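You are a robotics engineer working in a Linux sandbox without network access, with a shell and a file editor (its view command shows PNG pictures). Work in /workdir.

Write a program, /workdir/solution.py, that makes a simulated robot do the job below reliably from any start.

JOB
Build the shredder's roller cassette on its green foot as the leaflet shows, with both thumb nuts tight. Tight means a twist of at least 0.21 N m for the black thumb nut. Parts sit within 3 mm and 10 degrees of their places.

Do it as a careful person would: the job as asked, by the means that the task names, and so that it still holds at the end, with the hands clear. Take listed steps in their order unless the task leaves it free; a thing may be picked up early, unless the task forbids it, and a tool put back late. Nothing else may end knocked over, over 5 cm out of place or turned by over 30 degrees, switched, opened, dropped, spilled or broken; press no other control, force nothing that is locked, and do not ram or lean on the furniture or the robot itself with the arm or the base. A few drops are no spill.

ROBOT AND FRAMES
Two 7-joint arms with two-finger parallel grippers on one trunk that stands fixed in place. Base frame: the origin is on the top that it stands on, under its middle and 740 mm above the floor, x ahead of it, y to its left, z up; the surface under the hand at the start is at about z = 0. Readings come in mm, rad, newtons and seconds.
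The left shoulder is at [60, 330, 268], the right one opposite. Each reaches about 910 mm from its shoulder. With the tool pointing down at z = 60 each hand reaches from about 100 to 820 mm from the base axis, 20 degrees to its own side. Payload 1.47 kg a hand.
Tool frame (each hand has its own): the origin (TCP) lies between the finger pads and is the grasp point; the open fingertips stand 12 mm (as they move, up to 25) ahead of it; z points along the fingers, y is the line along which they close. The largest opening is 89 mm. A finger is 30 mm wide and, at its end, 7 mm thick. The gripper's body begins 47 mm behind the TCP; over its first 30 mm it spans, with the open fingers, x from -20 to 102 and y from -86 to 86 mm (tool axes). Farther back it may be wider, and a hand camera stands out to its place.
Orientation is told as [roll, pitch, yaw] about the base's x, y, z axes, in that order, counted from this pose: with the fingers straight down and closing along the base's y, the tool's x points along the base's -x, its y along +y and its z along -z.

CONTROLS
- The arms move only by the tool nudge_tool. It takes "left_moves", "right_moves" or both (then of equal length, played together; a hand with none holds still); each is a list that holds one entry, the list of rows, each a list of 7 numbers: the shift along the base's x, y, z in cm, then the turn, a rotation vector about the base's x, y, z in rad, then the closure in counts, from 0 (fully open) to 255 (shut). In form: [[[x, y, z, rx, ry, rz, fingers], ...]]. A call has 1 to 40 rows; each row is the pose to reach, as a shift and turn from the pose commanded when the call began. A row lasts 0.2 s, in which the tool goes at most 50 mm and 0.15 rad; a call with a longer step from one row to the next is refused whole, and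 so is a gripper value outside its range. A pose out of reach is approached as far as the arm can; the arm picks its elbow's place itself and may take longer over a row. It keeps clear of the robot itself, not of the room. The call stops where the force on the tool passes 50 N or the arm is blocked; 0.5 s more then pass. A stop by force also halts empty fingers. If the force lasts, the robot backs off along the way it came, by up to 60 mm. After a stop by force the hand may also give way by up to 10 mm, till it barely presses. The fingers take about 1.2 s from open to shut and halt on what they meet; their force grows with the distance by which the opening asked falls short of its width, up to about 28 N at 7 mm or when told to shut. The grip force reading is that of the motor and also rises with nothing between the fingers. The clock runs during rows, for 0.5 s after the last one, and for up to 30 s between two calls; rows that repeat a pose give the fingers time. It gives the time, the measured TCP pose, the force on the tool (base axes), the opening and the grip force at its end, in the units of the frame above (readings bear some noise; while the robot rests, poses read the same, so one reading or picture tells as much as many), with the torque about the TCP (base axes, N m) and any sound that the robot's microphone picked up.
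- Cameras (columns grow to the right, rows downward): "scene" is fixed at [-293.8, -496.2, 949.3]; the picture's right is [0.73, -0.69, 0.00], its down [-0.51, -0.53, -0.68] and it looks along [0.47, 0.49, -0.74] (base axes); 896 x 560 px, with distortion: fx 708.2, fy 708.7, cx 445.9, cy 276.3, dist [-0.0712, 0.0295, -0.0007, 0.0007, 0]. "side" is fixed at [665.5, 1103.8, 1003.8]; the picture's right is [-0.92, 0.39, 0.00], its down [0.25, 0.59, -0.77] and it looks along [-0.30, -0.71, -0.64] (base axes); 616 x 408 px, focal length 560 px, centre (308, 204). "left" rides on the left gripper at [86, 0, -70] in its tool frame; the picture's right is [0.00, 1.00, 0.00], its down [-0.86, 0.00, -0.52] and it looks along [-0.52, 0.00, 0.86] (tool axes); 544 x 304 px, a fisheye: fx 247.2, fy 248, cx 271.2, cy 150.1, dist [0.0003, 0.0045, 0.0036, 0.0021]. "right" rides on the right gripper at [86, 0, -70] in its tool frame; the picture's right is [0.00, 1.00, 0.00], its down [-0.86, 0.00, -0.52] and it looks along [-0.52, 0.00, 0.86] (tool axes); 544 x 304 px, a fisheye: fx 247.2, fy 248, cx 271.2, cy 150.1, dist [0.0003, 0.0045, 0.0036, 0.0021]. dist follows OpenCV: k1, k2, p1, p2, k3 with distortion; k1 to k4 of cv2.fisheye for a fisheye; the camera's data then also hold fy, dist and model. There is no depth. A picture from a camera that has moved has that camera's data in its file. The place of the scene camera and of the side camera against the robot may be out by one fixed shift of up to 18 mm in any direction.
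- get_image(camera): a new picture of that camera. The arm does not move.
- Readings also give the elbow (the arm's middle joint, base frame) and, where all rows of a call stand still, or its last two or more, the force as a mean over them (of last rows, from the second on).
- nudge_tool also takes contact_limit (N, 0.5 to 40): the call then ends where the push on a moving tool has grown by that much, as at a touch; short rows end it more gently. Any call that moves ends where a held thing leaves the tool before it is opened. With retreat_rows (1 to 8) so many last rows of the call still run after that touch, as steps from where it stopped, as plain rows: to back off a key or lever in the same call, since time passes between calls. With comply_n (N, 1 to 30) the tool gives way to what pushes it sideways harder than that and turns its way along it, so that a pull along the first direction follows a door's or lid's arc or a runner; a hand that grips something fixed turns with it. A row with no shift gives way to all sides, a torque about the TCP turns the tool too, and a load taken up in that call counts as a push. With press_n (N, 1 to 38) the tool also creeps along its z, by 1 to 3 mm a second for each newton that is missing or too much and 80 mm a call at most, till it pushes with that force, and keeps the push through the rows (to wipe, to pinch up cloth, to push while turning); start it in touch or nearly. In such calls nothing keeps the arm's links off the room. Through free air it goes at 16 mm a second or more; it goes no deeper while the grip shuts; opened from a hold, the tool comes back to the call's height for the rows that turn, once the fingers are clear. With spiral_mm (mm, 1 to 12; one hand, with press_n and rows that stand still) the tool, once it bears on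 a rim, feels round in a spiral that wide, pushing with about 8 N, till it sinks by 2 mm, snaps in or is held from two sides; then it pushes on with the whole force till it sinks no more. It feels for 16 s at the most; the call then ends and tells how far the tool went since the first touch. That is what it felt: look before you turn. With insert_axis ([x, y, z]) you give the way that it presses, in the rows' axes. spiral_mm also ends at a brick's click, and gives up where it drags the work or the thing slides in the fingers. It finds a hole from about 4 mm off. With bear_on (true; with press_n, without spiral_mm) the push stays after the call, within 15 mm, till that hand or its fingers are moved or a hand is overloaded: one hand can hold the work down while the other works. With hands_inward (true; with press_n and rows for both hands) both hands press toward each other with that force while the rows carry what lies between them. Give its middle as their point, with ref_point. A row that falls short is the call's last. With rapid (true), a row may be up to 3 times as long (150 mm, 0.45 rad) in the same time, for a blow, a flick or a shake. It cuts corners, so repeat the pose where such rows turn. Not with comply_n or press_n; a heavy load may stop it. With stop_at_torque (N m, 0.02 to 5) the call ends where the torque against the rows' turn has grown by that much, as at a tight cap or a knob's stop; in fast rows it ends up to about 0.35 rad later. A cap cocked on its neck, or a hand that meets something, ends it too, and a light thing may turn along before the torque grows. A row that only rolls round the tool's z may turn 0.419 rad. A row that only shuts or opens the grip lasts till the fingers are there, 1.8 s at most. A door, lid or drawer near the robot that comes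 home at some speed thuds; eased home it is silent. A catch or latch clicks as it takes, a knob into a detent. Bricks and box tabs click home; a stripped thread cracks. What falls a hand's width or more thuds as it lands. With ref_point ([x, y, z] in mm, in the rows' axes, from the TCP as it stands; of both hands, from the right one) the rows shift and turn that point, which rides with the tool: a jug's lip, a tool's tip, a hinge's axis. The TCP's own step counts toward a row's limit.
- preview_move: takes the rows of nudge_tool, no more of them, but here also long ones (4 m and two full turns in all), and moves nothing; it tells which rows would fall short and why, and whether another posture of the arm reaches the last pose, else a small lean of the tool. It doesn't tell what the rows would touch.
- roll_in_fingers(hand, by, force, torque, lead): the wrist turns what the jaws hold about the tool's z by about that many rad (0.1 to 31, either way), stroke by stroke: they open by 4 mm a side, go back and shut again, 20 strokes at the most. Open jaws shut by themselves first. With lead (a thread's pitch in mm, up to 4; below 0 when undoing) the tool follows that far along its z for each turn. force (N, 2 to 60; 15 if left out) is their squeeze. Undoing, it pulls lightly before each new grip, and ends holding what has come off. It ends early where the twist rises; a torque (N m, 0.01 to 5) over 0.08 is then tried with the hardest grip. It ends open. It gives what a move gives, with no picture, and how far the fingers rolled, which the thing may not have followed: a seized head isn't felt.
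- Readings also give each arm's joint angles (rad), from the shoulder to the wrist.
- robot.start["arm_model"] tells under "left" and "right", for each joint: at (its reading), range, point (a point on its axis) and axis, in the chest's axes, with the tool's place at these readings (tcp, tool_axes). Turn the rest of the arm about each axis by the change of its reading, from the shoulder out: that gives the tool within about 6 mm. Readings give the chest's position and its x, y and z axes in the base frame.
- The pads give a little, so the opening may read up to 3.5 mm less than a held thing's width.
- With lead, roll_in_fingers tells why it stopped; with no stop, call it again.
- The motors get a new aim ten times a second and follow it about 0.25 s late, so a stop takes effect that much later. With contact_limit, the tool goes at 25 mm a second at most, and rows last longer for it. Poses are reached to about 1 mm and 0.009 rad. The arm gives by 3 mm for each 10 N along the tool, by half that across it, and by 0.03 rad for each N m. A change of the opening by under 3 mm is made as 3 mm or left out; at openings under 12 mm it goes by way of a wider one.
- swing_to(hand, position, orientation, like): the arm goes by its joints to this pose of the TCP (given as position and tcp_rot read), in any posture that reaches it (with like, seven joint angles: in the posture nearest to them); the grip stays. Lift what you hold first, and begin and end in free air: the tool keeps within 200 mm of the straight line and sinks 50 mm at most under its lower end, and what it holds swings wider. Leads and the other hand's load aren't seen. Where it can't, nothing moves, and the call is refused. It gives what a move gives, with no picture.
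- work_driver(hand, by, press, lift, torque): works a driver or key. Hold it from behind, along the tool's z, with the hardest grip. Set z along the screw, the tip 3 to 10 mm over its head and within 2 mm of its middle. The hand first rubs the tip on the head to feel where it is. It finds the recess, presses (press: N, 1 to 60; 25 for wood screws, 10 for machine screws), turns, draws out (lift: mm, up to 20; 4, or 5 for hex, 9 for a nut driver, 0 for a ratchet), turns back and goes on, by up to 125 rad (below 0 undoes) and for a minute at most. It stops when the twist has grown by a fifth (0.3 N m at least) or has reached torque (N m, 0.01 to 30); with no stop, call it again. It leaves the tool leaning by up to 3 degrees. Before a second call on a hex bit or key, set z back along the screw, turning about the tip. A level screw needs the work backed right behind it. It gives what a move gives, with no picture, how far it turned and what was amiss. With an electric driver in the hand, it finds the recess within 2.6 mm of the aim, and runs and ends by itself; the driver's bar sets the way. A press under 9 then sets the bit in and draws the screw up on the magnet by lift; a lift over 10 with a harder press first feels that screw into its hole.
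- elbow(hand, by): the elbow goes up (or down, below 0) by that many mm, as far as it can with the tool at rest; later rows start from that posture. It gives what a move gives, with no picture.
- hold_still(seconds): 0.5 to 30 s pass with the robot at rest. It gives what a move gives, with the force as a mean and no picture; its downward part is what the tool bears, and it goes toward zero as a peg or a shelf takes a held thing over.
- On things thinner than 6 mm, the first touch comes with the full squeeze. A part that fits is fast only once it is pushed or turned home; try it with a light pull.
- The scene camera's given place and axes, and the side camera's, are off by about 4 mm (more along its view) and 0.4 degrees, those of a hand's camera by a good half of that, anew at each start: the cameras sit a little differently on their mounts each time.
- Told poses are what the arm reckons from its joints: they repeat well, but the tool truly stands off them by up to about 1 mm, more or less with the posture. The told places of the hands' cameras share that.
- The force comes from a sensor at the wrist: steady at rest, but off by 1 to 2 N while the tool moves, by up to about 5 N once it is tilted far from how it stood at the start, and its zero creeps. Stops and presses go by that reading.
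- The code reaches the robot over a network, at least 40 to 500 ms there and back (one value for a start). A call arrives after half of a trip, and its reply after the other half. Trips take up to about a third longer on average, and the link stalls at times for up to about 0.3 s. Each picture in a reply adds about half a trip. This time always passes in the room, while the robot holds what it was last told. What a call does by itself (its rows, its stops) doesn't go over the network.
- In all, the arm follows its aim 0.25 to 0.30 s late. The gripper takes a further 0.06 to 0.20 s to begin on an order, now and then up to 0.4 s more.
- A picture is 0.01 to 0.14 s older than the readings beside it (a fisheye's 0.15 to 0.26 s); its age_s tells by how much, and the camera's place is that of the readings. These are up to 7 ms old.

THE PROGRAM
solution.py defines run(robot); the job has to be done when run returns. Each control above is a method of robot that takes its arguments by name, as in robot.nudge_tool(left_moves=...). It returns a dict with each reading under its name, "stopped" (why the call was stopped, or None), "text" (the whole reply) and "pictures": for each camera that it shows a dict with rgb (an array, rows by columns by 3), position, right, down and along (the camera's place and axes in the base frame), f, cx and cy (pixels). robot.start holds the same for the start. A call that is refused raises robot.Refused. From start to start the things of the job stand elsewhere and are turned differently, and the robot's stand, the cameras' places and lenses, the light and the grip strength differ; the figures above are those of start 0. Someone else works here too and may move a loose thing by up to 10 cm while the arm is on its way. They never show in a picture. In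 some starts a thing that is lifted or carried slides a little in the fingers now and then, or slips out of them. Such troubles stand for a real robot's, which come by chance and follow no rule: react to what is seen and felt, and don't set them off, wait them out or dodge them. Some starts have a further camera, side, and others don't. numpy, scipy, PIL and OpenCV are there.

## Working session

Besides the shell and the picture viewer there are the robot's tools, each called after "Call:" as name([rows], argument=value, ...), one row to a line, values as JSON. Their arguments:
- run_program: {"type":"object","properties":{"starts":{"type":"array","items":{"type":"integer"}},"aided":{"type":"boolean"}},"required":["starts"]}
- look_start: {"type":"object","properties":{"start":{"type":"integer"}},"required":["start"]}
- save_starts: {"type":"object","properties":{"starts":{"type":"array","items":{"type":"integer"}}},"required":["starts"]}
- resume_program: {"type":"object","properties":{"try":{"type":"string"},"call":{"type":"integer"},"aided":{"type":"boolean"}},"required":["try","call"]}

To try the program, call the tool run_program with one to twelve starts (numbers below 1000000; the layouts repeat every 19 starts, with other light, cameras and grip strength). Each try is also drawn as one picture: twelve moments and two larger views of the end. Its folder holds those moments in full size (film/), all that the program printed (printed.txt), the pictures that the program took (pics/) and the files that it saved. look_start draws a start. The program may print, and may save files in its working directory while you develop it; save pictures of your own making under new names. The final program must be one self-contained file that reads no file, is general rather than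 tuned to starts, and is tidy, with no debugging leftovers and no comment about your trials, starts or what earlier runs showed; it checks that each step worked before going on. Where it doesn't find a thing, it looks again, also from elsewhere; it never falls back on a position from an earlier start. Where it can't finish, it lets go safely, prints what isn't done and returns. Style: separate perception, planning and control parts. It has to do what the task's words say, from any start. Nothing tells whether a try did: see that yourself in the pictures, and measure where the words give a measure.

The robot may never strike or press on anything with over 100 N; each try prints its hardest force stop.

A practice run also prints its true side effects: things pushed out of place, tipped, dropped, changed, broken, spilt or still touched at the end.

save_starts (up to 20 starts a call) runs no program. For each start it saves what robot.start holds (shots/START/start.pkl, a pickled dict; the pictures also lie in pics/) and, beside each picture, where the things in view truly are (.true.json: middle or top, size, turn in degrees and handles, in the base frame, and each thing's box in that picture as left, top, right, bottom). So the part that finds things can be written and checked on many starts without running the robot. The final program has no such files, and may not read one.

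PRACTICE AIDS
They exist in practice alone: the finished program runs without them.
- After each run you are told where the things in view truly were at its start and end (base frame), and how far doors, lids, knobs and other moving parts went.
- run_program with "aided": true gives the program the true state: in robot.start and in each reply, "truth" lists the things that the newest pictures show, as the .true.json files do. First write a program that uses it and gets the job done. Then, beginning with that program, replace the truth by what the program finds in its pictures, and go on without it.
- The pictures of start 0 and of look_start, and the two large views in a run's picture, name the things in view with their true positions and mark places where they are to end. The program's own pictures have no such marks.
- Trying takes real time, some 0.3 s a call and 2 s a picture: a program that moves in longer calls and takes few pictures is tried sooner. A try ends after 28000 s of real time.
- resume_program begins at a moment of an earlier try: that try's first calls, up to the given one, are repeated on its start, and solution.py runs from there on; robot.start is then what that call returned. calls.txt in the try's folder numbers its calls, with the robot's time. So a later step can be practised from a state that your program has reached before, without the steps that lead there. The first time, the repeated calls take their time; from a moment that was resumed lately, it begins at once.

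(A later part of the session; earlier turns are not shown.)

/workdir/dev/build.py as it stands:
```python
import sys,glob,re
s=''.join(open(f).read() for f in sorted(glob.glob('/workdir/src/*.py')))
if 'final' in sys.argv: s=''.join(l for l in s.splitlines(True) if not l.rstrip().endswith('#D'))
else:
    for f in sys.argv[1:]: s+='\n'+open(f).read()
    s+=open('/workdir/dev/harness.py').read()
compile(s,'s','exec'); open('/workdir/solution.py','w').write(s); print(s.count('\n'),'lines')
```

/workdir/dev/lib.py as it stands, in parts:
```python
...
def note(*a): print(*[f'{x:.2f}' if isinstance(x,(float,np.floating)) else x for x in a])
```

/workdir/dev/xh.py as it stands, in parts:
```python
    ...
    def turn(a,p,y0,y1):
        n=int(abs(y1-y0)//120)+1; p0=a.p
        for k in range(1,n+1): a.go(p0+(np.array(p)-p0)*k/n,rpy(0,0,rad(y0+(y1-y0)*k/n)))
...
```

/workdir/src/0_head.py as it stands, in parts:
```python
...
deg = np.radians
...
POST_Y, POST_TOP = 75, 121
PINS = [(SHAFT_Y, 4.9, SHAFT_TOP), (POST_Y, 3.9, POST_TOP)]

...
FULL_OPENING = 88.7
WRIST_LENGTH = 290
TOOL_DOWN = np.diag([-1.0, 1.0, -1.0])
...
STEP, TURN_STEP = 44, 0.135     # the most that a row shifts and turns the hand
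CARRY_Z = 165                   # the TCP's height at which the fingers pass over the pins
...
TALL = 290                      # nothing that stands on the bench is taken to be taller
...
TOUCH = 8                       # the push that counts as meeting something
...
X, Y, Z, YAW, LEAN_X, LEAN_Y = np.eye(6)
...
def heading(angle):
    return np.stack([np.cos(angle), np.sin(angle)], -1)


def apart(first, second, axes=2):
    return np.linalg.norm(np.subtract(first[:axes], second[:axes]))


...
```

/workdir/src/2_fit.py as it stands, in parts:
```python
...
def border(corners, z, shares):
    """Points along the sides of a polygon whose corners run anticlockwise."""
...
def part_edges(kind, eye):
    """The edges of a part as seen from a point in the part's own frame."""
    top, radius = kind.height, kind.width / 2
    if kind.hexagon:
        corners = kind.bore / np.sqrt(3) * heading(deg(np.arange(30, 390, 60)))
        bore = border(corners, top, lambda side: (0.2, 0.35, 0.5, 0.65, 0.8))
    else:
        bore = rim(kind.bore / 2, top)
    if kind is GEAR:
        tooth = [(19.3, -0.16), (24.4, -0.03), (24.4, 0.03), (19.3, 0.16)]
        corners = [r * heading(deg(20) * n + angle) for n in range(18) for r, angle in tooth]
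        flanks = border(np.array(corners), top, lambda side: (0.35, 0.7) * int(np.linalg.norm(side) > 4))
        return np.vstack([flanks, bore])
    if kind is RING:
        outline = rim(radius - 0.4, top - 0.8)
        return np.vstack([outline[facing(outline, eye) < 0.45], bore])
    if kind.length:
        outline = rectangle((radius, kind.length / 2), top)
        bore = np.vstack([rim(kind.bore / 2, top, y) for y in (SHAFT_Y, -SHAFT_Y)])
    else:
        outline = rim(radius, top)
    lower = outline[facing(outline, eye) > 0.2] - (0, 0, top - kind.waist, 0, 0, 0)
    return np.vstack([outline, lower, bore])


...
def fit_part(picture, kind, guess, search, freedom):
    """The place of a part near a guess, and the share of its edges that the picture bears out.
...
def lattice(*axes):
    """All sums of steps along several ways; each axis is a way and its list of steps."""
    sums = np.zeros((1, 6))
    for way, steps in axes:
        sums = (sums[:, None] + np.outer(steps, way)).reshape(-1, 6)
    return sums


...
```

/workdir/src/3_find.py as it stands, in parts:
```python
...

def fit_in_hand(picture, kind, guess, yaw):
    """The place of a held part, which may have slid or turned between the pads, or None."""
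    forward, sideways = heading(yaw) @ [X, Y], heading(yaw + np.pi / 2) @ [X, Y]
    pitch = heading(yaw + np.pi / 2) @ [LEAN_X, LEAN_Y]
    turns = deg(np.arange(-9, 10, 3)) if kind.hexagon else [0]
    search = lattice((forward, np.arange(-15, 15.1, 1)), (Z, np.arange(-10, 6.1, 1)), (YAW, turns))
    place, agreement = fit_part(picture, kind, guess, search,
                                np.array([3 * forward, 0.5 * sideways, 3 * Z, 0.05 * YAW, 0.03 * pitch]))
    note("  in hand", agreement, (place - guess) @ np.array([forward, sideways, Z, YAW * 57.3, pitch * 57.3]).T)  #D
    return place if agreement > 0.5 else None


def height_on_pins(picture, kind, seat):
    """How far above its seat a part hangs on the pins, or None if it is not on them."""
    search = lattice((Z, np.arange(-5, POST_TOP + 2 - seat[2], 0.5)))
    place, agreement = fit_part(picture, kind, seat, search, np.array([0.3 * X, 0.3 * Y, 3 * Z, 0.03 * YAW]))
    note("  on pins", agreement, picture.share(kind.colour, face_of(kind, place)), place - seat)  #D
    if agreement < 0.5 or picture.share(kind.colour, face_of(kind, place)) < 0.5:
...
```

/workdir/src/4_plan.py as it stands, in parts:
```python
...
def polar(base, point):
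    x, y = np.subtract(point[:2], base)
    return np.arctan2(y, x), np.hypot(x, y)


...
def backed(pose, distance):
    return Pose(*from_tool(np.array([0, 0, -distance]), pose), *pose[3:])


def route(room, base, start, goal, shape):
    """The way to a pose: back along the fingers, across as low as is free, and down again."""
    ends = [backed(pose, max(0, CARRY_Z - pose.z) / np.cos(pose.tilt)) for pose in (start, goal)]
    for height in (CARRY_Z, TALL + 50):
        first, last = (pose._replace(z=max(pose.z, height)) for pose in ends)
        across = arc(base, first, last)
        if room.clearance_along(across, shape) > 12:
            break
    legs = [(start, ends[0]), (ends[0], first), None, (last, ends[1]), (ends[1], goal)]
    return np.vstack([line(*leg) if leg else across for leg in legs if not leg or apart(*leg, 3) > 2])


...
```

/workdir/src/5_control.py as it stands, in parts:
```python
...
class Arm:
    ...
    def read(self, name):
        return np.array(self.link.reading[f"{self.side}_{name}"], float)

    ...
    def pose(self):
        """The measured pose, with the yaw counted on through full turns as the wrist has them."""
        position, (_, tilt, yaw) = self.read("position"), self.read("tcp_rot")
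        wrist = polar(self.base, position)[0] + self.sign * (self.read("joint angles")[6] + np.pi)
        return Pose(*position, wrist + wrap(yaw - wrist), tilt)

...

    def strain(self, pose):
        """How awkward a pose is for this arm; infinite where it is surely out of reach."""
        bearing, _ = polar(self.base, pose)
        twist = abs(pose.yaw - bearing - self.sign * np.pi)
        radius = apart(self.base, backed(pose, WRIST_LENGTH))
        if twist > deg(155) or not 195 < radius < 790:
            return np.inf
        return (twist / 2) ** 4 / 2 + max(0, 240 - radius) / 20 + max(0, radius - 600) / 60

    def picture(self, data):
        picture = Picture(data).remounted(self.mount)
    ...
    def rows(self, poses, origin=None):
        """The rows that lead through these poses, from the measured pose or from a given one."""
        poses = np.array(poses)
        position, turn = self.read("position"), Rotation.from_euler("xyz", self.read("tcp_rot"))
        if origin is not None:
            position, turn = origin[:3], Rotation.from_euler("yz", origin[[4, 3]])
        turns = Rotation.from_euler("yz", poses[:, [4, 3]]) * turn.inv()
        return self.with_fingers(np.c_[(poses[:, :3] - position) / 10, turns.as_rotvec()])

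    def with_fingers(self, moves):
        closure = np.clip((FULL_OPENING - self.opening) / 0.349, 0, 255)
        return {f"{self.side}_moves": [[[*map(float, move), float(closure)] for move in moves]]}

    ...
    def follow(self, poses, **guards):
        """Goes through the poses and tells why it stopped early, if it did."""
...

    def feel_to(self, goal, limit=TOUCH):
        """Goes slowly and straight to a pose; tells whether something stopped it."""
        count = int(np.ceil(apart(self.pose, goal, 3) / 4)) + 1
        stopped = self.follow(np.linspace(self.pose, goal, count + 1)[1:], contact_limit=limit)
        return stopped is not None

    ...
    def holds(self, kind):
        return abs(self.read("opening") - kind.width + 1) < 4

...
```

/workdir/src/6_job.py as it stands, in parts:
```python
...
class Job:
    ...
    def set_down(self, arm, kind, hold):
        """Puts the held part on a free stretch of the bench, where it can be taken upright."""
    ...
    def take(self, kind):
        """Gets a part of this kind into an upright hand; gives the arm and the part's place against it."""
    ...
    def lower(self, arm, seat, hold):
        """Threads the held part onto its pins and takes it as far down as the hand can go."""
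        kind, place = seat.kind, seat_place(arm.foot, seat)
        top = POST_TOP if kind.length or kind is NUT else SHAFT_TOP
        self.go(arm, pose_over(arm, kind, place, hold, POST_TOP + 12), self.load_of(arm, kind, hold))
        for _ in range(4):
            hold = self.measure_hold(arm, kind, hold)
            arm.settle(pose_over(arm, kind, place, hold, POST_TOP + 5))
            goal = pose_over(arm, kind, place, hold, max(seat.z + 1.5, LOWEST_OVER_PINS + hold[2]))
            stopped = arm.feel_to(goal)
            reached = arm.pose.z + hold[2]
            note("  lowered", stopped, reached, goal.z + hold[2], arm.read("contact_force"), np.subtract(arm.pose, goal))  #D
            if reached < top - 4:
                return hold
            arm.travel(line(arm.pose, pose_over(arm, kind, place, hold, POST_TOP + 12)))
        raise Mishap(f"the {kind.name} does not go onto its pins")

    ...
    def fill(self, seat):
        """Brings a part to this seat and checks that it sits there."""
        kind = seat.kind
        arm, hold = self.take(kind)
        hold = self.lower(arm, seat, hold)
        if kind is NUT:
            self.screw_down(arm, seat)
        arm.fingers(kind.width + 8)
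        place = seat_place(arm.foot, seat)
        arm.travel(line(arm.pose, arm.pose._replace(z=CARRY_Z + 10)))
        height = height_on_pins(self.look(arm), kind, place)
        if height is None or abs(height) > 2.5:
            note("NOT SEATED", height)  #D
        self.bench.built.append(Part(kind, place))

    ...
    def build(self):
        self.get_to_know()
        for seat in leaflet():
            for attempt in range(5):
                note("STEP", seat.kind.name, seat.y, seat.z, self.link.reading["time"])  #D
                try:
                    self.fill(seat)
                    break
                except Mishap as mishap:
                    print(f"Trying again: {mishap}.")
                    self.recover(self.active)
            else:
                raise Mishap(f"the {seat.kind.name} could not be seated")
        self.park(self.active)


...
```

View /workdir/tmp/a.png

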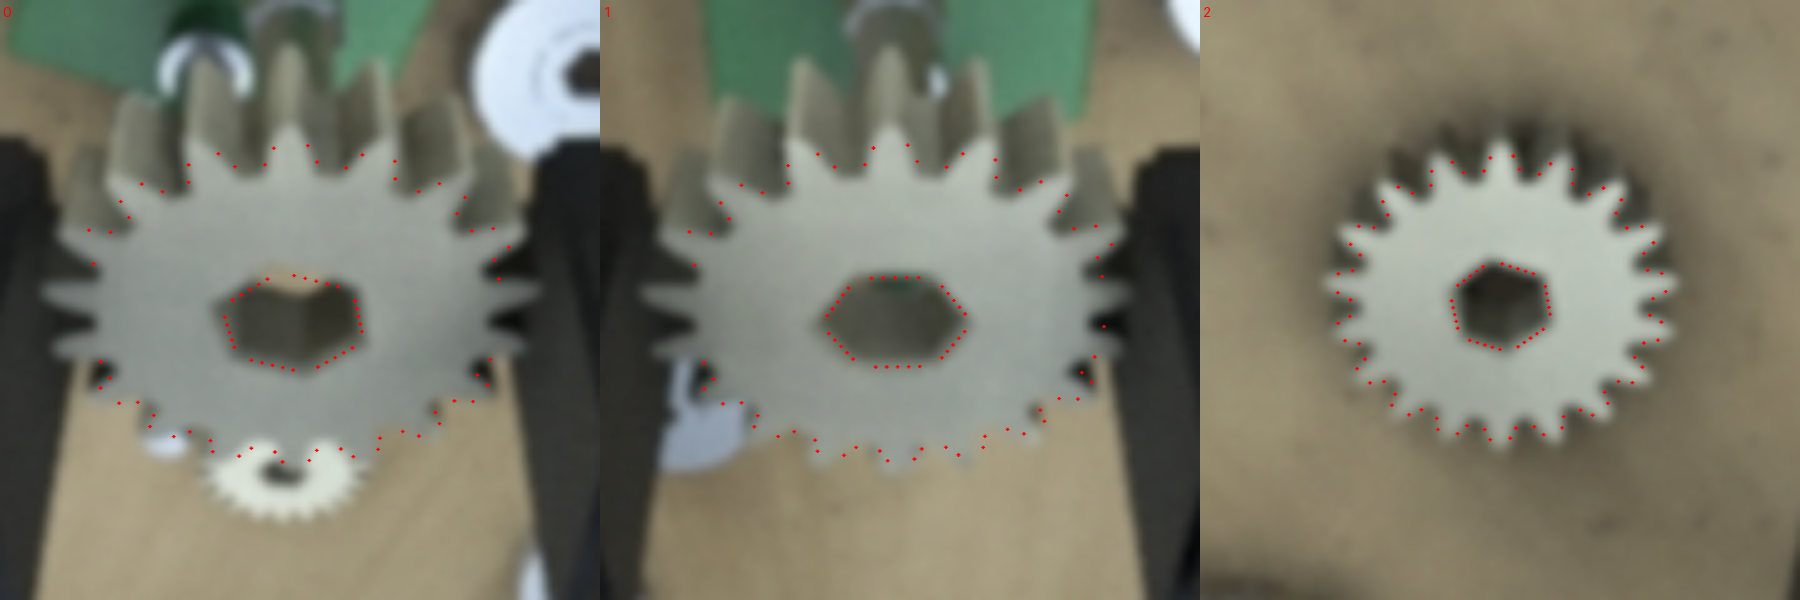

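```bash
cd /workdir && cat > dev/ed.py <<'EOF'
import glob
def sub(old,new,count=1):
    hits=[f for f in sorted(glob.glob('/workdir/src/*.py')) if old in open(f).read()]
    assert len(hits)==1,(len(hits),old[:80])
    s=open(hits[0]).read(); assert count==0 or s.count(old)==count,(s.count(old),old[:80]); open(hits[0],'w').write(s.replace(old,new))
def redef(name,new):
    """replace a top-level def/class or a method (name like '    def foo') up to the next def of the same depth"""
    import re
    hits=[f for f in sorted(glob.glob('/workdir/src/*.py')) if '\n'+name+'(' in open(f).read()]
    assert len(hits)==1,(len(hits),name)
    s=open(hits[0]).read(); a=s.index('\n'+name+'(')+1; ind=len(name)-len(name.lstrip())
    m=re.compile(r'\n+(?= {0,%d}[^ \n])'%ind).search(s,s.index(':\n',a))
    b=m.start() if m else len(s.rstrip('\n'))
    open(hits[0],'w').write(s[:a]+new.strip('\n')+s[b:])
EOF
cd dev && python3 - <<'EOF'
from ed import *
sub('WRIST_LENGTH = 290','WRIST_LENGTH = 247')
redef('    def strain','''
    def strain(self, pose):
        """How awkward a pose is for this arm; infinite where it is surely out of reach."""
        twist = abs(pose.yaw - polar(self.base, pose)[0] - self.sign * np.pi)
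        radius = apart(self.base, backed(pose, WRIST_LENGTH))
        if twist > deg(155) or not 195 < radius < 690:
            return np.inf
        crowding = max(0, 280 - apart(self.base * (1, -1), pose)) / 20
        return (twist / 2) ** 4 / 2 + max(0, 240 - radius) / 20 + max(0, radius - 560) / 30 + crowding
''')
sub('''        turns = Rotation.from_euler("yz", poses[:, [4, 3]]) * turn.inv()
        return self.with_fingers(np.c_[(poses[:, :3] - position) / 10, turns.as_rotvec()])
''','''        turns = (Rotation.from_euler("yz", poses[:, [4, 3]]) * turn.inv()).as_rotvec()
        for before, after in zip(turns, turns[1:]):
            if before @ after < 0 and np.linalg.norm(before) > 2:
                after *= 1 - 2 * np.pi / np.linalg.norm(after)
        return self.with_fingers(np.c_[(poses[:, :3] - position) / 10, turns])
''')
redef('    def feel_to','''
    def feel_to(self, goal, limit=TOUCH, slow_at=()):
        """Goes straight to a pose, slowest near the given heights; tells whether something stopped it."""
        start, length, gone = self.pose, apart(self.pose, goal, 3), [0]
        while gone[-1] < length:
            z = start.z + (goal.z - start.z) * gone[-1] / length
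            gone.append(min(length, gone[-1] + (1.5 if any(-5 < z - level < 6 for level in slow_at) else 4)))
        poses = start + np.outer(gone[1:] + [length], np.subtract(goal, start) / max(length, 1e-6))
        return self.follow(poses, contact_limit=limit) is not None
''')
sub('for height in (CARRY_Z, TALL + 50):','for height in (CARRY_Z, 240, TALL + 45):')
redef('def fit_in_hand','''
def fit_in_hand(picture, kind, guess, yaw):
    """The place of a held part, which may have slid or turned between the pads, or None."""
    forward, sideways = heading(yaw) @ [X, Y], heading(yaw + np.pi / 2) @ [X, Y]
    pitch = heading(yaw + np.pi / 2) @ [LEAN_X, LEAN_Y]
    turns = deg(np.arange(-9, 10, 3)) if kind.hexagon else [0]
    place, agreement = fit_part(picture, kind, guess, lattice((forward, (-1, 0, 1)), (YAW, turns)),
                                np.array([forward, 0.5 * sideways, 0.1 * Z, 0.05 * YAW, 0.01 * pitch]))
    note("  in hand", agreement, (place - guess) @ np.array([forward, sideways, Z, YAW * 57.3, pitch * 57.3]).T, "guess", guess)  #D
    if agreement > 0.5 and apart(place, guess) < 2:
        return np.array([*guess[:3], place[3], 0, 0])
    search = lattice((forward, np.arange(-15, 15.1, 1)), (Z, np.arange(-10, 8.1, 1)), (YAW, turns))
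    place, agreement = fit_part(picture, kind, guess, search,
                                np.array([3 * forward, 0.5 * sideways, 3 * Z, 0.05 * YAW, 0.03 * pitch]))
    note("  SLID", agreement, (place - guess) @ np.array([forward, sideways, Z, YAW * 57.3, pitch * 57.3]).T)  #D
    return place if agreement > 0.5 else None
''')
sub('stopped = arm.feel_to(goal)\n','stopped = arm.feel_to(goal, slow_at=np.array([top, SHOULDER]) - hold[2])\n')
sub('if reached < top - 4:','if reached < top - 5:')
sub('PINS = [','SHOULDER = 95\nPINS = [')
sub('''        arm, hold = self.take(kind)
        hold = self.lower(arm, seat, hold)
''','''        arm, hold = self.take(kind)
        try:
            hold = self.lower(arm, seat, hold)
        except Mishap:
            if arm.holds(kind):
                self.set_down(arm, kind, hold)
            raise
''')
sub('''        flanks = border(np.array(corners), top, lambda side: (0.35, 0.7) * int(np.linalg.norm(side) > 4))
''','''        flanks = border(np.array(corners), top, lambda side: [0.5])
''')
sub('tooth = [(19.3, -0.16), (24.4, -0.03), (24.4, 0.03), (19.3, 0.16)]','tooth = [(19.3, -0.14), (24.4, -0.03), (24.4, 0.03), (19.3, 0.14)]')
sub('for attempt in range(5):','for attempt in range(3):')
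EOF
cd .. && python3 dev/build.py
```

```text
1262 lines
```

Call:
run_program(starts=[2,0,4], aided=true)

```text
start 2: the program ran to its end; ended at 613 s after 310 calls; force stops 0; side effects: none; picture: runs/022_start2/film.png
truly, at the start (base frame, mm): cream gear middle [215.0, 315.0, 6.0], turned 169.0 degrees; cream gear middle [192.0, 532.0, 6.0], turned -143.0 degrees; black gear cover middle [120.0, -93.0, 4.0], turned -91.0 degrees; ribbed steel ring middle [104.0, 484.0, 6.0], turned 30.0 degrees; blue spacer middle [228.0, -161.0, 6.0], turned -35.0 degrees; ribbed steel ring middle [348.0, 302.0, 6.0], turned 157.0 degrees; blue spacer middle [399.0, 64.0, 6.0], turned 70.0 degrees; ribbed steel ring middle [401.0, 499.0, 6.0], turned -55.0 degrees; blue spacer middle [233.0, -352.0, 6.0], turned 145.0 degrees; ribbed steel ring middle [394.0, 412.0, 6.0], turned 90.0 degrees; blue spacer middle [276.0, -106.0, 6.0], turned 168.0 degrees; ribbed steel ring middle [197.0, 161.0, 6.0], turned 45.0 degrees; blue spacer middle [510.0, -163.0, 6.0], turned -90.0 degrees; green end plate middle [377.0, -162.0, 5.0], turned -87.0 degrees; bronze bush middle [248.0, -19.0, 9.0], turned 105.0 degrees; bronze bush middle [203.0, -13.0, 9.0], turned 71.0 degrees
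truly, at the end (base frame, mm): cream gear middle [280.0, 78.0, 24.0], turned 99.0 degrees; cream gear middle [280.0, 122.0, 24.0], turned 31.0 degrees; black gear cover middle [280.0, 100.0, 35.0], turned -90.0 degrees; ribbed steel ring middle [104.0, 484.0, 6.0], turned 30.0 degrees; blue spacer middle [280.0, 78.0, 67.0], turned 6.0 degrees; ribbed steel ring middle [280.0, 122.0, 67.0], turned 30.0 degrees; blue spacer middle [280.0, 122.0, 56.0], turned 53.0 degrees; ribbed steel ring middle [280.0, 122.0, 45.0], turned 150.0 degrees; blue spacer middle [233.0, -352.0, 6.0], turned 145.0 degrees; ribbed steel ring middle [280.0, 78.0, 56.0], turned -21.0 degrees; blue spacer middle [280.0, 78.0, 45.0], turned -179.0 degrees; ribbed steel ring middle [280.0, 78.0, 78.0], turned 97.0 degrees; blue spacer middle [280.0, 122.0, 78.0], turned 82.0 degrees; green end plate middle [377.0, -162.0, 5.0], turned -87.0 degrees; bronze bush middle [248.0, -19.0, 9.0], turned 105.0 degrees; bronze bush middle [203.0, -13.0, 9.0], turned 71.0 degrees
Trying again: the fingers met something on their way down to the gear.
Trying again: the gear is no longer where it was.
Trying again: the ring is no longer where it was.
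Trying again: the ring is no longer where it was.
Trying again: the ring is no longer where it was.
Not done: the ring could not be seated.
sim 613 s, real 536 s, cpu 65 s, 310 calls, 76 pics

start 0: the program ran to its end; ended at 839 s after 444 calls; force stops 0; side effects: none; picture: runs/022_start0/film.png
truly, at the start (base frame, mm): cream gear middle [85.0, 229.0, 6.0], turned -28.0 degrees; cream gear middle [221.0, 192.0, 6.0], turned 31.0 degrees; black gear cover middle [328.0, -205.0, 4.0], turned 63.0 degrees; ribbed steel ring middle [348.0, 259.0, 6.0], turned 106.0 degrees; blue spacer middle [406.0, -399.0, 6.0], turned 70.0 degrees; ribbed steel ring middle [490.0, 148.0, 6.0], turned -27.0 degrees; blue spacer middle [209.0, 62.0, 6.0], turned 166.0 degrees; ribbed steel ring middle [386.0, 449.0, 6.0], turned 128.0 degrees; blue spacer middle [498.0, -25.0, 6.0], turned 37.0 degrees; ribbed steel ring middle [318.0, 161.0, 6.0], turned 164.0 degrees; blue spacer middle [395.0, -346.0, 6.0], turned -3.0 degrees; ribbed steel ring middle [590.0, 297.0, 6.0], turned -157.0 degrees; blue spacer middle [184.0, -322.0, 6.0], turned -58.0 degrees; green end plate middle [555.0, -322.0, 5.0], turned -67.0 degrees; bronze bush middle [248.0, 8.0, 9.0], turned 155.0 degrees; bronze bush middle [503.0, 242.0, 9.0], turned 34.0 degrees
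truly, at the end (base frame, mm): cream gear middle [330.0, -22.0, 24.0], turned -80.0 degrees; cream gear middle [330.0, 22.0, 24.0], turned -30.0 degrees; black gear cover middle [330.0, 0.0, 35.0], turned 90.0 degrees; ribbed steel ring middle [330.0, 22.0, 45.0], turned -35.0 degrees; blue spacer middle [330.0, 23.0, 56.0], turned -110.0 degrees; ribbed steel ring middle [330.0, 22.0, 67.0], turned 30.0 degrees; blue spacer middle [330.0, -22.0, 45.0], turned 136.0 degrees; ribbed steel ring middle [330.0, -22.0, 78.0], turned 41.0 degrees; blue spacer middle [330.0, 23.0, 78.0], turned 96.0 degrees; ribbed steel ring middle [330.0, -22.0, 56.0], turned -18.0 degrees; blue spacer middle [330.0, -21.0, 67.0], turned 89.0 degrees; ribbed steel ring middle [330.0, 22.0, 97.0], turned 141.0 degrees; blue spacer middle [330.0, -22.0, 89.0], turned 30.0 degrees; green end plate middle [187.0, -91.0, 23.0], turned 102.0 degrees; bronze bush middle [248.0, 8.0, 9.0], turned 155.0 degrees; bronze bush middle [503.0, 242.0, 9.0], turned 34.0 degrees
Trying again: the left hand did not get where it was sent (stopped in row 5 (left hand): the held thing left the tool; the commanded pose is now the measured one).
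Trying again: the left hand did not get where it was sent (stopped in row 5 (left hand): the held thing left the tool; the commanded pose is now the measured one).
Trying again: the left hand did not get where it was sent (stopped in row 17 (left hand): the held thing left the tool; the commanded pose is now the measured one).
Trying again: the end plate does not go onto its pins.
Trying again: the end plate is no longer where it was.
Trying again: the end plate is no longer where it was.
Not done: the end plate could not be seated.
sim 839 s, real 734 s, cpu 84 s, 444 calls, 98 pics

start 4: the program ran to its end; ended at 258 s after 143 calls; force stops 0; side effects: none; picture: runs/022_start4/film.png
truly, at the start (base frame, mm): cream gear middle [239.0, 254.0, 6.0], turned 128.0 degrees; cream gear middle [146.0, 211.0, 6.0], turned -18.0 degrees; black gear cover middle [193.0, -205.0, 4.0], turned -40.0 degrees; ribbed steel ring middle [167.0, 348.0, 6.0], turned -150.0 degrees; blue spacer middle [213.0, -400.0, 6.0], turned 78.0 degrees; ribbed steel ring middle [363.0, 214.0, 6.0], turned 33.0 degrees; blue spacer middle [477.0, 78.0, 6.0], turned 20.0 degrees; ribbed steel ring middle [224.0, 442.0, 6.0], turned -21.0 degrees; blue spacer middle [461.0, -121.0, 6.0], turned 178.0 degrees; ribbed steel ring middle [490.0, 375.0, 6.0], turned -95.0 degrees; blue spacer middle [213.0, -55.0, 6.0], turned 1.0 degrees; ribbed steel ring middle [481.0, 235.0, 6.0], turned -19.0 degrees; blue spacer middle [450.0, -255.0, 6.0], turned 43.0 degrees; green end plate middle [613.0, -162.0, 5.0], turned 127.0 degrees; bronze bush middle [423.0, 46.0, 9.0], turned -90.0 degrees; bronze bush middle [237.0, 69.0, 9.0], turned 101.0 degrees
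truly, at the end (base frame, mm): cream gear middle [330.0, 72.0, 24.0], turned -150.0 degrees; cream gear middle [318.0, 193.0, 11.0], turned -10.0 degrees; black gear cover middle [193.0, -205.0, 4.0], turned -40.0 degrees; ribbed steel ring middle [167.0, 348.0, 6.0], turned -150.0 degrees; blue spacer middle [213.0, -400.0, 6.0], turned 78.0 degrees; ribbed steel ring middle [363.0, 214.0, 6.0], turned 33.0 degrees; blue spacer middle [477.0, 78.0, 6.0], turned 20.0 degrees; ribbed steel ring middle [224.0, 442.0, 6.0], turned -21.0 degrees; blue spacer middle [461.0, -121.0, 6.0], turned 178.0 degrees; ribbed steel ring middle [490.0, 375.0, 6.0], turned -95.0 degrees; blue spacer middle [213.0, -55.0, 6.0], turned 1.0 degrees; ribbed steel ring middle [481.0, 235.0, 6.0], turned -19.0 degrees; blue spacer middle [450.0, -255.0, 6.0], turned 43.0 degrees; green end plate middle [613.0, -162.0, 5.0], turned 127.0 degrees; bronze bush middle [423.0, 46.0, 9.0], turned -90.0 degrees; bronze bush middle [237.0, 69.0, 9.0], turned 101.0 degrees
Trying again: the left hand did not get where it was sent (stopped in row 19 (left hand): the held thing left the tool; the commanded pose is now the measured one).
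Trying again: the left hand did not get where it was sent (stopped in row 12 (left hand): the held thing left the tool; the commanded pose is now the measured one).
Trying again: no gear can be reached.
Not done: the gear could not be seated.
sim 258 s, real 222 s, cpu 45 s, 143 calls, 39 pics
```

```bash
cd /workdir && cat > dev/lg.sh <<'EOF'
#!/bin/bash
# compact log
sed -e 's/; the commanded pose.*//' -e 's/stopped in //' -e 's/the force on the tool changed by as much as was asked/touch/' -e 's/ guess .*//' -e 's/ call [0-9]*//' -e 's/  */ /g' -e 's/ribbed steel //;s/cream //' /workdir/runs/$1*/log.txt | tr '\n' '|' | sed -e 's/|STEP/\nSTEP/g' -e 's/| pic \([0-9]*\) [a-z]*/|#\1/g' | cut -c1-${2:-1500}
EOF
chmod +x dev/lg.sh; dev/lg.sh 022_start0 2200
```

```text
 pic 0 left|#1|#2|#3|#4|#5| parked right 55 380|#6|#7|#8|#9|#10|#11|gauge left [329.6 0.76] -0.34 [-2.45 1.2 1.32 -0.49 -0.18 -0.24] 0.88| parked left 55 380|#12|#13|#14|#15|#16|#17|#18|#19|#20|#21|#22|#23|gauge right [331.09 0.59] -0.03 [ 3.49 1.61 -4.02 -0.28 -0.16 0.15] 0.87
STEP gear 22 18 118.00| parked right 55 380|#24| truth gear [221.0, 192.0, 6.0] 31.00 0 tcp [220.8 193.1 86. ]| closer [219.86 193.17 0. -0.51 0. 0. ] [219.86 193.17 24.29 2.98 0. ] 64 1.58| grip 47.9 22.6 [-0.06 0.43 0.91 0. 0. ]|#25| truth gear [331.0, 22.0, 138.0] -30.00 0 tcp [329.9 21.9 157.4]| in hand 0.75 [ 1.88 -0.35 0.02 -0.12 -0.2 ]| lowered False 51.10 51.80 [-2.3 -1.8 0.8] [-0.29 -0.09 -0.7 0. 0. ]|#26| truth gear [330.0, 22.0, 24.0] -30.00 0 tcp [329.8 23. 174.7]| on pins 0.80 0.97 [-0.02 0.02 0.75 -0. 0. 0. ]
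STEP gear -22 18 157.50|#27| closer [ 84.44 231.25 0. -0.5 0. 0. ] [ 85.07 229.66 28.51 1.95 -0.44] 64 9.56| grip 47.9 22.1 [ 0.13 0.14 0.39 -0.01 -0. ]|#28| truth gear [492.0, 438.0, 6.0] 62.00 0 tcp [490.6 436.5 86.8]| closer [491.55 437.23 0. 0.02 0. 0. ] [491.55 437.23 24.29 3.51 0. ] 64 0.09| grip 47.9 27.5 [ 0.15 -0.43 -0.59 -0. 0.01]|#29| truth gear [330.0, -21.0, 144.0] -20.00 0 tcp [329.3 -20.6 156.6]| in hand 0.26 [1.31 0.28 0. 4.28 0. ]| SLID 0.71 [ 1.24 -0.63 5.07 -0.28 -0.15]| lowered False 58.27 58.37 [0.1 0.4 0.1] [ 1.18 -0.02 -0.1 0. 0. ]|#30| truth gear [330.0, -22.0, 24.0] -80.00 0 tcp [328.8 -22. 175.6]| on pins 0.81 0.97 [-0.12 0.13 0.27 -0. 0. 0. ]
STEP gear cover 0 31 215.60|#31| truth black gear cover [328.0, -205.0, 4.0] 63.00 0 tcp [ 329.2 -205.7 85.1]| closer [ 327.58 -204.71 0. 2.66 0. 0. ] [ 327.58 -204.71 23.4 1.09 0. ] 70 1.38| grip 54.1 25.4 [ 0.02 -0.09 0.2 -0. 0.01]|#32| truth black gear cover [330.0, 0.0, 137.0] 90.00 0 tcp [329.5 1.1 155.9]| in hand 0.73 [ 0.62 -0.28 0.03 -0.3 -0.51]| stop 119 row 18 (left hand): touch| lowered True 94.00 53.40 [-0.2 0.2 -1. ] [ 0.3 -0.19 40.6 -0. 0. ]|#33| truth black gear cover [330.0, 0.0, 35.0] 90.00 0 tcp [329.6 0.5 175. ]| on pins 0.62 0.96 [-0.21 -0.11 2.58 0. 0. 0. ]|NOT SEATED 2.58
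STEP ring 22 39 240.00|#34| truth ring [386.0, 449.0, 6.0] 128.00 0 tcp [385.8 448.2 85.3]| closer [384.72 448.63 0. 0.14 0. 0. ] [384.72 448.63 23.22 3.55 0. ] 71 0.09| grip 54.7 27.2 [0.18 0.27 0.48 0. 0. ]| stop 131 row 5 (left hand): the held thing left the tool|PRINT Trying again: the left hand did not get where it was sent (row 5 (left hand): the held thing left the tool
STEP ring 22 39 260.70|#35| truth ring [348.0, 259.0, 6.0] 106.00 0 tcp [348.6 259.1 85.2]| closer [346.7 258.4 0. -0.2 0. 0. ] [346.7 258.4 23.22 3.99 0. ] 71 0.14| grip 55.3 27.5 [ 0.7 -0.2 -0.32 0. 0. ]|#36| truth ring [330.0, 23.0, 138.0] -33.00 0 tcp [329.5 23.1 155.2]| in hand 0.54 [ 1.53 -0.09 0.01 8.68 -0.25]| stop 148 row 20 (left hand): touch| lowered True 91.60 54.10 [ 0.1 0.1 -1.7] [-0.38 -0.25 37.5 -0. 0. ]|#37| truth ring [330.0, 22.0, 97.0] -39.00 1 tcp [329.4 22. 174.6]| on pins 0.65 1.00 [ 0.01 0.09 52.66 -0. 0. 0. ]|NOT SEATED 52.66
STEP spacer -22 39 293.30|#38| truth blue spacer [209.0, 62.0, 6.0] 166.00 0 tcp [207.2 62.2 87.8]| closer [208.52 63.38 0. -0. 0. 0. ] [208.52 63.38 26.17 2.09 0. ] 45 0.16| grip 29.2 25.0 [ 0.08 -0.18 0.23 0. -0.01]|#39| truth blue spacer [330.0, -21.0, 139.0] 135.00 0 tcp [329.8 -20.6 159.2]| in hand 0.78 [ 0.8 -0.27 0. -0. -0.21]| stop 161 row 20 (left hand): touch| lowered True 91.40 50.60 [ 0.1 0.1 -0.1] [ 0.03 -0.37 40.8 -0. 0.01]|#40| truth blue spacer [330.0, -22.0, 45.0] 136.00 0 tcp [329.5 -22.3 175.1]| on pins 0.75 0.88 [ 0.12 -0.03 -1.93 -0. 0. 0. ]
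STEP ring -22 50 318.70|#41| truth ring [590.0, 297.0, 6.0] -157.00 0 tcp [589.5 294.1 84.5]| closer [590.07 295.87 0. 0.42 0. 0. ] [590.07 295.87 23.22 4.61 0. ] 71 0.76| grip 55.3 25.5 [-0.47 0.33 -0.42 -0. -0.01]| stop 173 row 5 (left hand): the held thing left the tool|PRINT Trying again: the left hand did not get where it was sent (row 5 (left hand): the held thing left the tool
STEP ring -22 50 343.00|#42| truth ring [318.0, 161.0, 6.0] 164.00 0 tcp [318.8 160.8 85.6]| closer [317.7 160.84 0. -0.26 0. 0. ] [317.7 160.84 23.22 4.45 0. ] 71 1.20| grip 54.7 25.6 [ 0.4 0.36 0.18 -0. 0.01]|#43| truth ring [330.0, -22.0, 138.0] -21.00 0 tcp [329.1 -21.8 156.2]| in hand 0.69 [ 2.02 -0.29 0.01 8.98 0.11]| SLID 0.78 [ 2.1 -0.34 0.1 3.16 0.67]| stop 188 row 10 (left hand): touch| lowered True 114.80 53.70 [ 0.7 0.6 -1.5] [-0.04 -0.16 61.1 0.01 0. ]|#44| truth ring [328.0, -23.0, 138.0] -24.00 3 tcp [327.7 -23.9 156.4]| in hand 0.60 [ 1.17 0.2 0.01 -9.02 -0.29]| stop 193 row 20 (left hand): touch| lowered True 91.90 53.70 [ 1.2 2.1 -1.1] [ 0.4 0.42 38.2 -0. -0. ]|#45| truth ring [330.0, -22.0, 56.0] -18.00 0 tcp [328.3 -23.5 175.5]| on pins 0.58 1.00 [ 0.28 -0.09 -1.07 0. 0. 0. ]
STEP spacer 22 50 381.70| parked left 55 380|#46| truth blue spacer [406.0, -399.0, 6.0] 70.00 0 tcp [ 408.7 -393.6 87.6]| closer [ 406.46 -398.42 0. -0. 0. 0. ] [ 406.46 -398.42 26.17 -4.45 0. ] 45 0.23| grip 29.6 26.0 [0.14 0.12 0.23 0. 0. ]|#47| truth blue spacer [331.0, 24.0, 139.0] -126.00 0 tcp [331.6 22.9 159.6]| in hand 0.66 [-0.53 0.36 -0. -0. -0.29]| stop 212 row 19 (right hand): touch| lowered True 92.40 51.50 [-0.8 -0.3 0. ] [-0.1 -0.01 40.9 -0. -0. ]|#48| truth blue spacer [330.0, 22.0, 56.0] -111.00 0 tcp [331. 22.5 174.5]| on pins 0.80 0.77 [-0.02 0.03 -1.1 -0. 0. 0. ]
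STEP ring 22 61 421.80| parked right 55 380|#49| truth ring [490.0, 148.0, 6.0] -27.00 0 tcp [491.1 147.5 85.4]| closer [489.86 148.3 0. -0.46 0. 0. ] [489.86 148.3 23.22 0.59 0. ] 71 1.71| grip 54.7 25.2 [0.14 0.2 0.18 0. 0. ]|#50| truth ring [330.0, 22.0, 138.0] 29.00 0 tcp [329.8 23. 155.9]| in hand 0.69 [ 0.65 0.25 0. 5.5 -0.3 ]| stop 228 row 20 (left hand): touch| lowered True 91.60 62.50 [-0.2 0. -1.6] [-0.15 0.11 29.1 0. 0. ]|#51| truth ring [330.0, 22.0, 67.0] 30.00 0 tcp [330.1 22.9 174.7]| on pins 0.66 1.00 [ 0.24 0.02 -0.47 0. 0. 0. ]
STEP spacer -22 61 457.60| parked left 55 380|#52| truth blue spacer [395.0, -346.0, 6.0] -3.00 0 tcp [ 395.4 -345.5 88.6]| closer [ 395.23 -345.55 0. -0. 0. 0. ] [ 395.23 -345.55 26.17 -3.14 0. ] 45 0.09| grip 29.6 25.3 [-0.23 0.15 0.43 -0. -0. ]|#53| truth blue spacer [332.0, -21.0, 135.0] 90.00 0 tcp [331.9 -21.7 159.6]| in hand 0.30 [-1.32 0.1 -0. -0. -0.03]| SLID 0.87 [-0.23 0.36 -3.46 -0. -0.59]| lowered False 61.64 62.50 [-0.3 0.4 -0.3] [-0.33 -0.63 -0.86 -0.01 -0.01]|#54| truth blue spacer [331.0, -21.0, 67.0] 89.00 0 tcp [330.9 -22.9 175.1]| on pins 0.77 0.77 [ 0.13 0.06 -0.59 -0. 0. 0. ]
STEP ring -22 72 496.10|#55|#56|#57|#58|#59|#60|#61|#62| parked right 55 380|#63|#64|#65| truth ring [589.0, 296.0, 6.0] -156.00 0 tcp [588.3 296.4 84.5]| closer [588.72 295.14 0. 0.41 0. 0. ] [588.72 295.14 23.22 4.34 0. ] 71 0.56| grip 54.7 24.8 [-0.22 -0.24 0.48 0. 0. ]| stop 290 row 17 (left hand): the held thing left the tool| sound 290 heard: thud|PRINT Trying again: the left hand did not get where it was sent (row 17 (left hand): the held thing left the tool
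STEP ring -22 72 558.30|#66|#67|#68| truth ring [385.0, 447.0, 6.0] 129.00 0 tcp [385.8 448.6 85.2]| closer [385.2 446.8 0. 0.21 0. 0. ] [385.2 446.8 23.22 3.35 0. ] 71 0.09| grip 55.3 25.6 [-0.3 0.2 0.18 -0. 0. ]|#69| truth ring [330.0, -22.0, 139.0] 36.00 0 tcp [329.6 -21.7 156.3]| in hand 0.55 [ 1.87 0.13 0.02 5.39 -0.27]| stop 309 row 20 (left hand): touch| lowered True 91.60 73.50 [-0.3 -0.2 -1.2] [-0.06 -0.71 18.1 -0. -0.01]|#70| truth ring [330.0, -22.0, 97.0] 33.00 1 tcp [329.9 -20.8 174.8]| on pins 0.65 1.00 [ 0.21 0.08 19.94 -0. 0. 0. ]|NOT SEATED 19.94
STEP spacer 22 72 593.60|#71| truth blue spacer [498.0, -25.0, 6.0] 37.00 0 tcp [497. -26. 88.1]| closer [497.09 -24.8 0. -0. 0. 0. ] [497.09 -24.8 26.17 0.52 0. ] 45 4.22| grip 29.6 26.7 [-0.49 0. 0.03 0. -0.01]|#72| truth blue spacer [331.0, 22.0, 139.0] 96.00 1 tcp [330.3 22.5 159.3]| in hand 0.75 [ 1.4 -0.21 0.01 -0. -0.16]| lowered False 73.20 73.50 [-0.2 -0.1 0.1] [-0.73 0.56 -0.3 0. 0. ]|#73| truth blue spacer [330.0, 23.0, 78.0] 96.00 0 tcp [329.2 22.7 174.8]| on pins 0.47 0.65 [-0.04 0. 2.24 -0. 0. 0. ]|NOT SEATED None
STEP ring 22 83 624.60|#74| closer [577.86 251.35 0. 0.02 0. 0. ] [577.52 252.55 27.54 4.99 -0.44] 71 8.31| grip 55.3 26.7 [-0.22 -0.45 1.16 -0. -0. ]|#75| truth ring [470.0, 316.0, 6.0] -167.00 0 tcp [469.6 314.8 85.5]| closer [469.46 317.19 0. 0.22 0. 0. ] [469.46 317.19 23.22 2.05 0. ] 71 0.26| grip 54.7 27.7 [-0.16 -0.09 0.88 -0.01 0. ]|#76| truth ring [330.0, 22.0, 138.0] 150.00 0 tcp [329.9 22.9 156.1]| in hand 0.51 [ 1.12 -0.06 0.01 9.46 -0.18]| stop 349 row 20 (left hand): touch| lowered True 91.20 84.50 [-0.4 0.1 -1.6] [-0.13 0.14 6.7 0. 0. ]|#77| truth ring [330.0, 22.0, 97.0] 141.00 3 tcp [328.9 22.2 175.5]| on pins 0.74 1.00 [ 0.12 -0.06 8.03 0. 0. 0. ]|NOT SEATED 8.03
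STEP spacer -22 83 683.50| parked left 55 380|#78| closer [ 184.49 -321.92 0. 0. 0. 0. ] [ 187. -321.92 30.21 -3.14 -0.44] 45 7.66| grip 29.2 25.7 [-0.1 0.42 -0.31 -0. 0. ]|#79| truth blue spacer [326.0, -301.0, 6.0] -56.00 0 tcp [ 326.9 -301.7 88. ]| closer [ 326.22 -300.18 0. -0. 0. 0. ] [ 326.22 -300.18 26.17 -3.14 0. ] 45 0.09| grip 29.6 25.2 [-0.02 -0.52 0.03 -0. -0. ]|#80| truth blue spacer [332.0, -21.0, 138.0] 34.00 0 tcp [331.9 -21.1 158.9]| in hand 0.78 [ 0.81 0.41 0. -0. -0.16]| stop 376 row 20 (right hand): touch| lowered True 91.50 84.50 [ 0.2 0.6 -0.1] [ 0.32 -0.08 7. 0. 0. ]|#81| truth blue spacer [330.0, -22.0, 89.0] 30.00 0 tcp [331.5 -20.7 175.4]| on pins 0.68 0.81 [ 0.03 -0.01 1.71 0. 0. 0. ]
STEP end plate 0 96 736.50|#82| truth green end plate [555.0, -322.0, 5.0] -67.00 0 tcp [ 557.5 -326.1 85.5]| closer [ 555.2 -321.58 0. 0.39 0. 0. ] [ 555.2 -321.58 24.05 -4.32 0. ] 66 0.16| grip 50.0 26.4 [ 0.3 -0.12 0.45 0.01 0.01]|#83| truth green end plate [331.0, 2.0, 138.0] 90.00 0 tcp [331.6 1.2 157.5]| in hand 0.87 [-0.61 1.14 0.04 0.37 -0.32]| stop 392 row 7 (right hand): touch| lowered True 119.90 97.50 [ 0.3 0.4 -2.6] [ 0.31 0.09 22.4 0. -0. ]|#84| truth green end plate [331.0, 1.0, 138.0] 90.00 0 tcp [330.8 0.8 157.3]| in hand 0.93 [-0.68 0.94 0.04 -0.02 -0.16]| stop 396 row 7 (right hand): touch| lowered True 119.80 97.50 [ 0.4 0.4 -2.6] [ 0.01 -0.01 22.3 -0.01 0. ]|#85| truth green end plate [331.0, 1.0, 138.0] 90.00 0 tcp [330.8 0.5 157.7]| in hand 0.83 [-0.45 0.69 0.04 0.07 -0.32]| stop 400 row 8 (right hand): touch| lowered True 119.60 97.50 [ 0.4 0.4 -2.6] [ 0.01 0.09 22.1 0. -0. ]|#86| truth green end plate [331.0, 1.0, 138.0] 90.00 0 tcp [331.1 0.8 158. ]| in hand 0.93 [-1. 0.83 0.03 -0.07 0.18]| stop 404 row 8 (right hand): touch| lowered True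 120.30 97.50 [ 0.5 0.5 -2.6] [ 0.41 0.29 22.8 0. -0. ]| stop 408 row 3 (right hand): touch|PRINT Trying again: the end plate does not go onto its pins.
STEP end plate 0 96 794.70|#87| truth green end plate [187.0, -91.0, 23.0] 102.00 0 tcp [186.1 -92.1 86. ]|#88| truth green end plate [187.0, -91.0, 23.0] 102.00 0 tcp [186. -91.5 260.3]|PRINT Trying again: the end plate is no longer where it was.
STEP end plate 0 96 803.10|#89|#90|#91|#92|#93|#94|#95|#96| truth green end plate [187.0, -91.0, 23.0] 102.00 0 tcp [187.7 -93.6 85.8]|#97| truth green end plate [187.0, -91.0, 23.0] 102.00 0 tcp [188.3 -93.9 260.6]|PRINT Trying again: the end plate is no longer where it was.|PRINT Not done: the end plate could not be seated.|PRINT sim 839 s, real 734 s, cpu 84 s, 444 calls, 98 pics|
```

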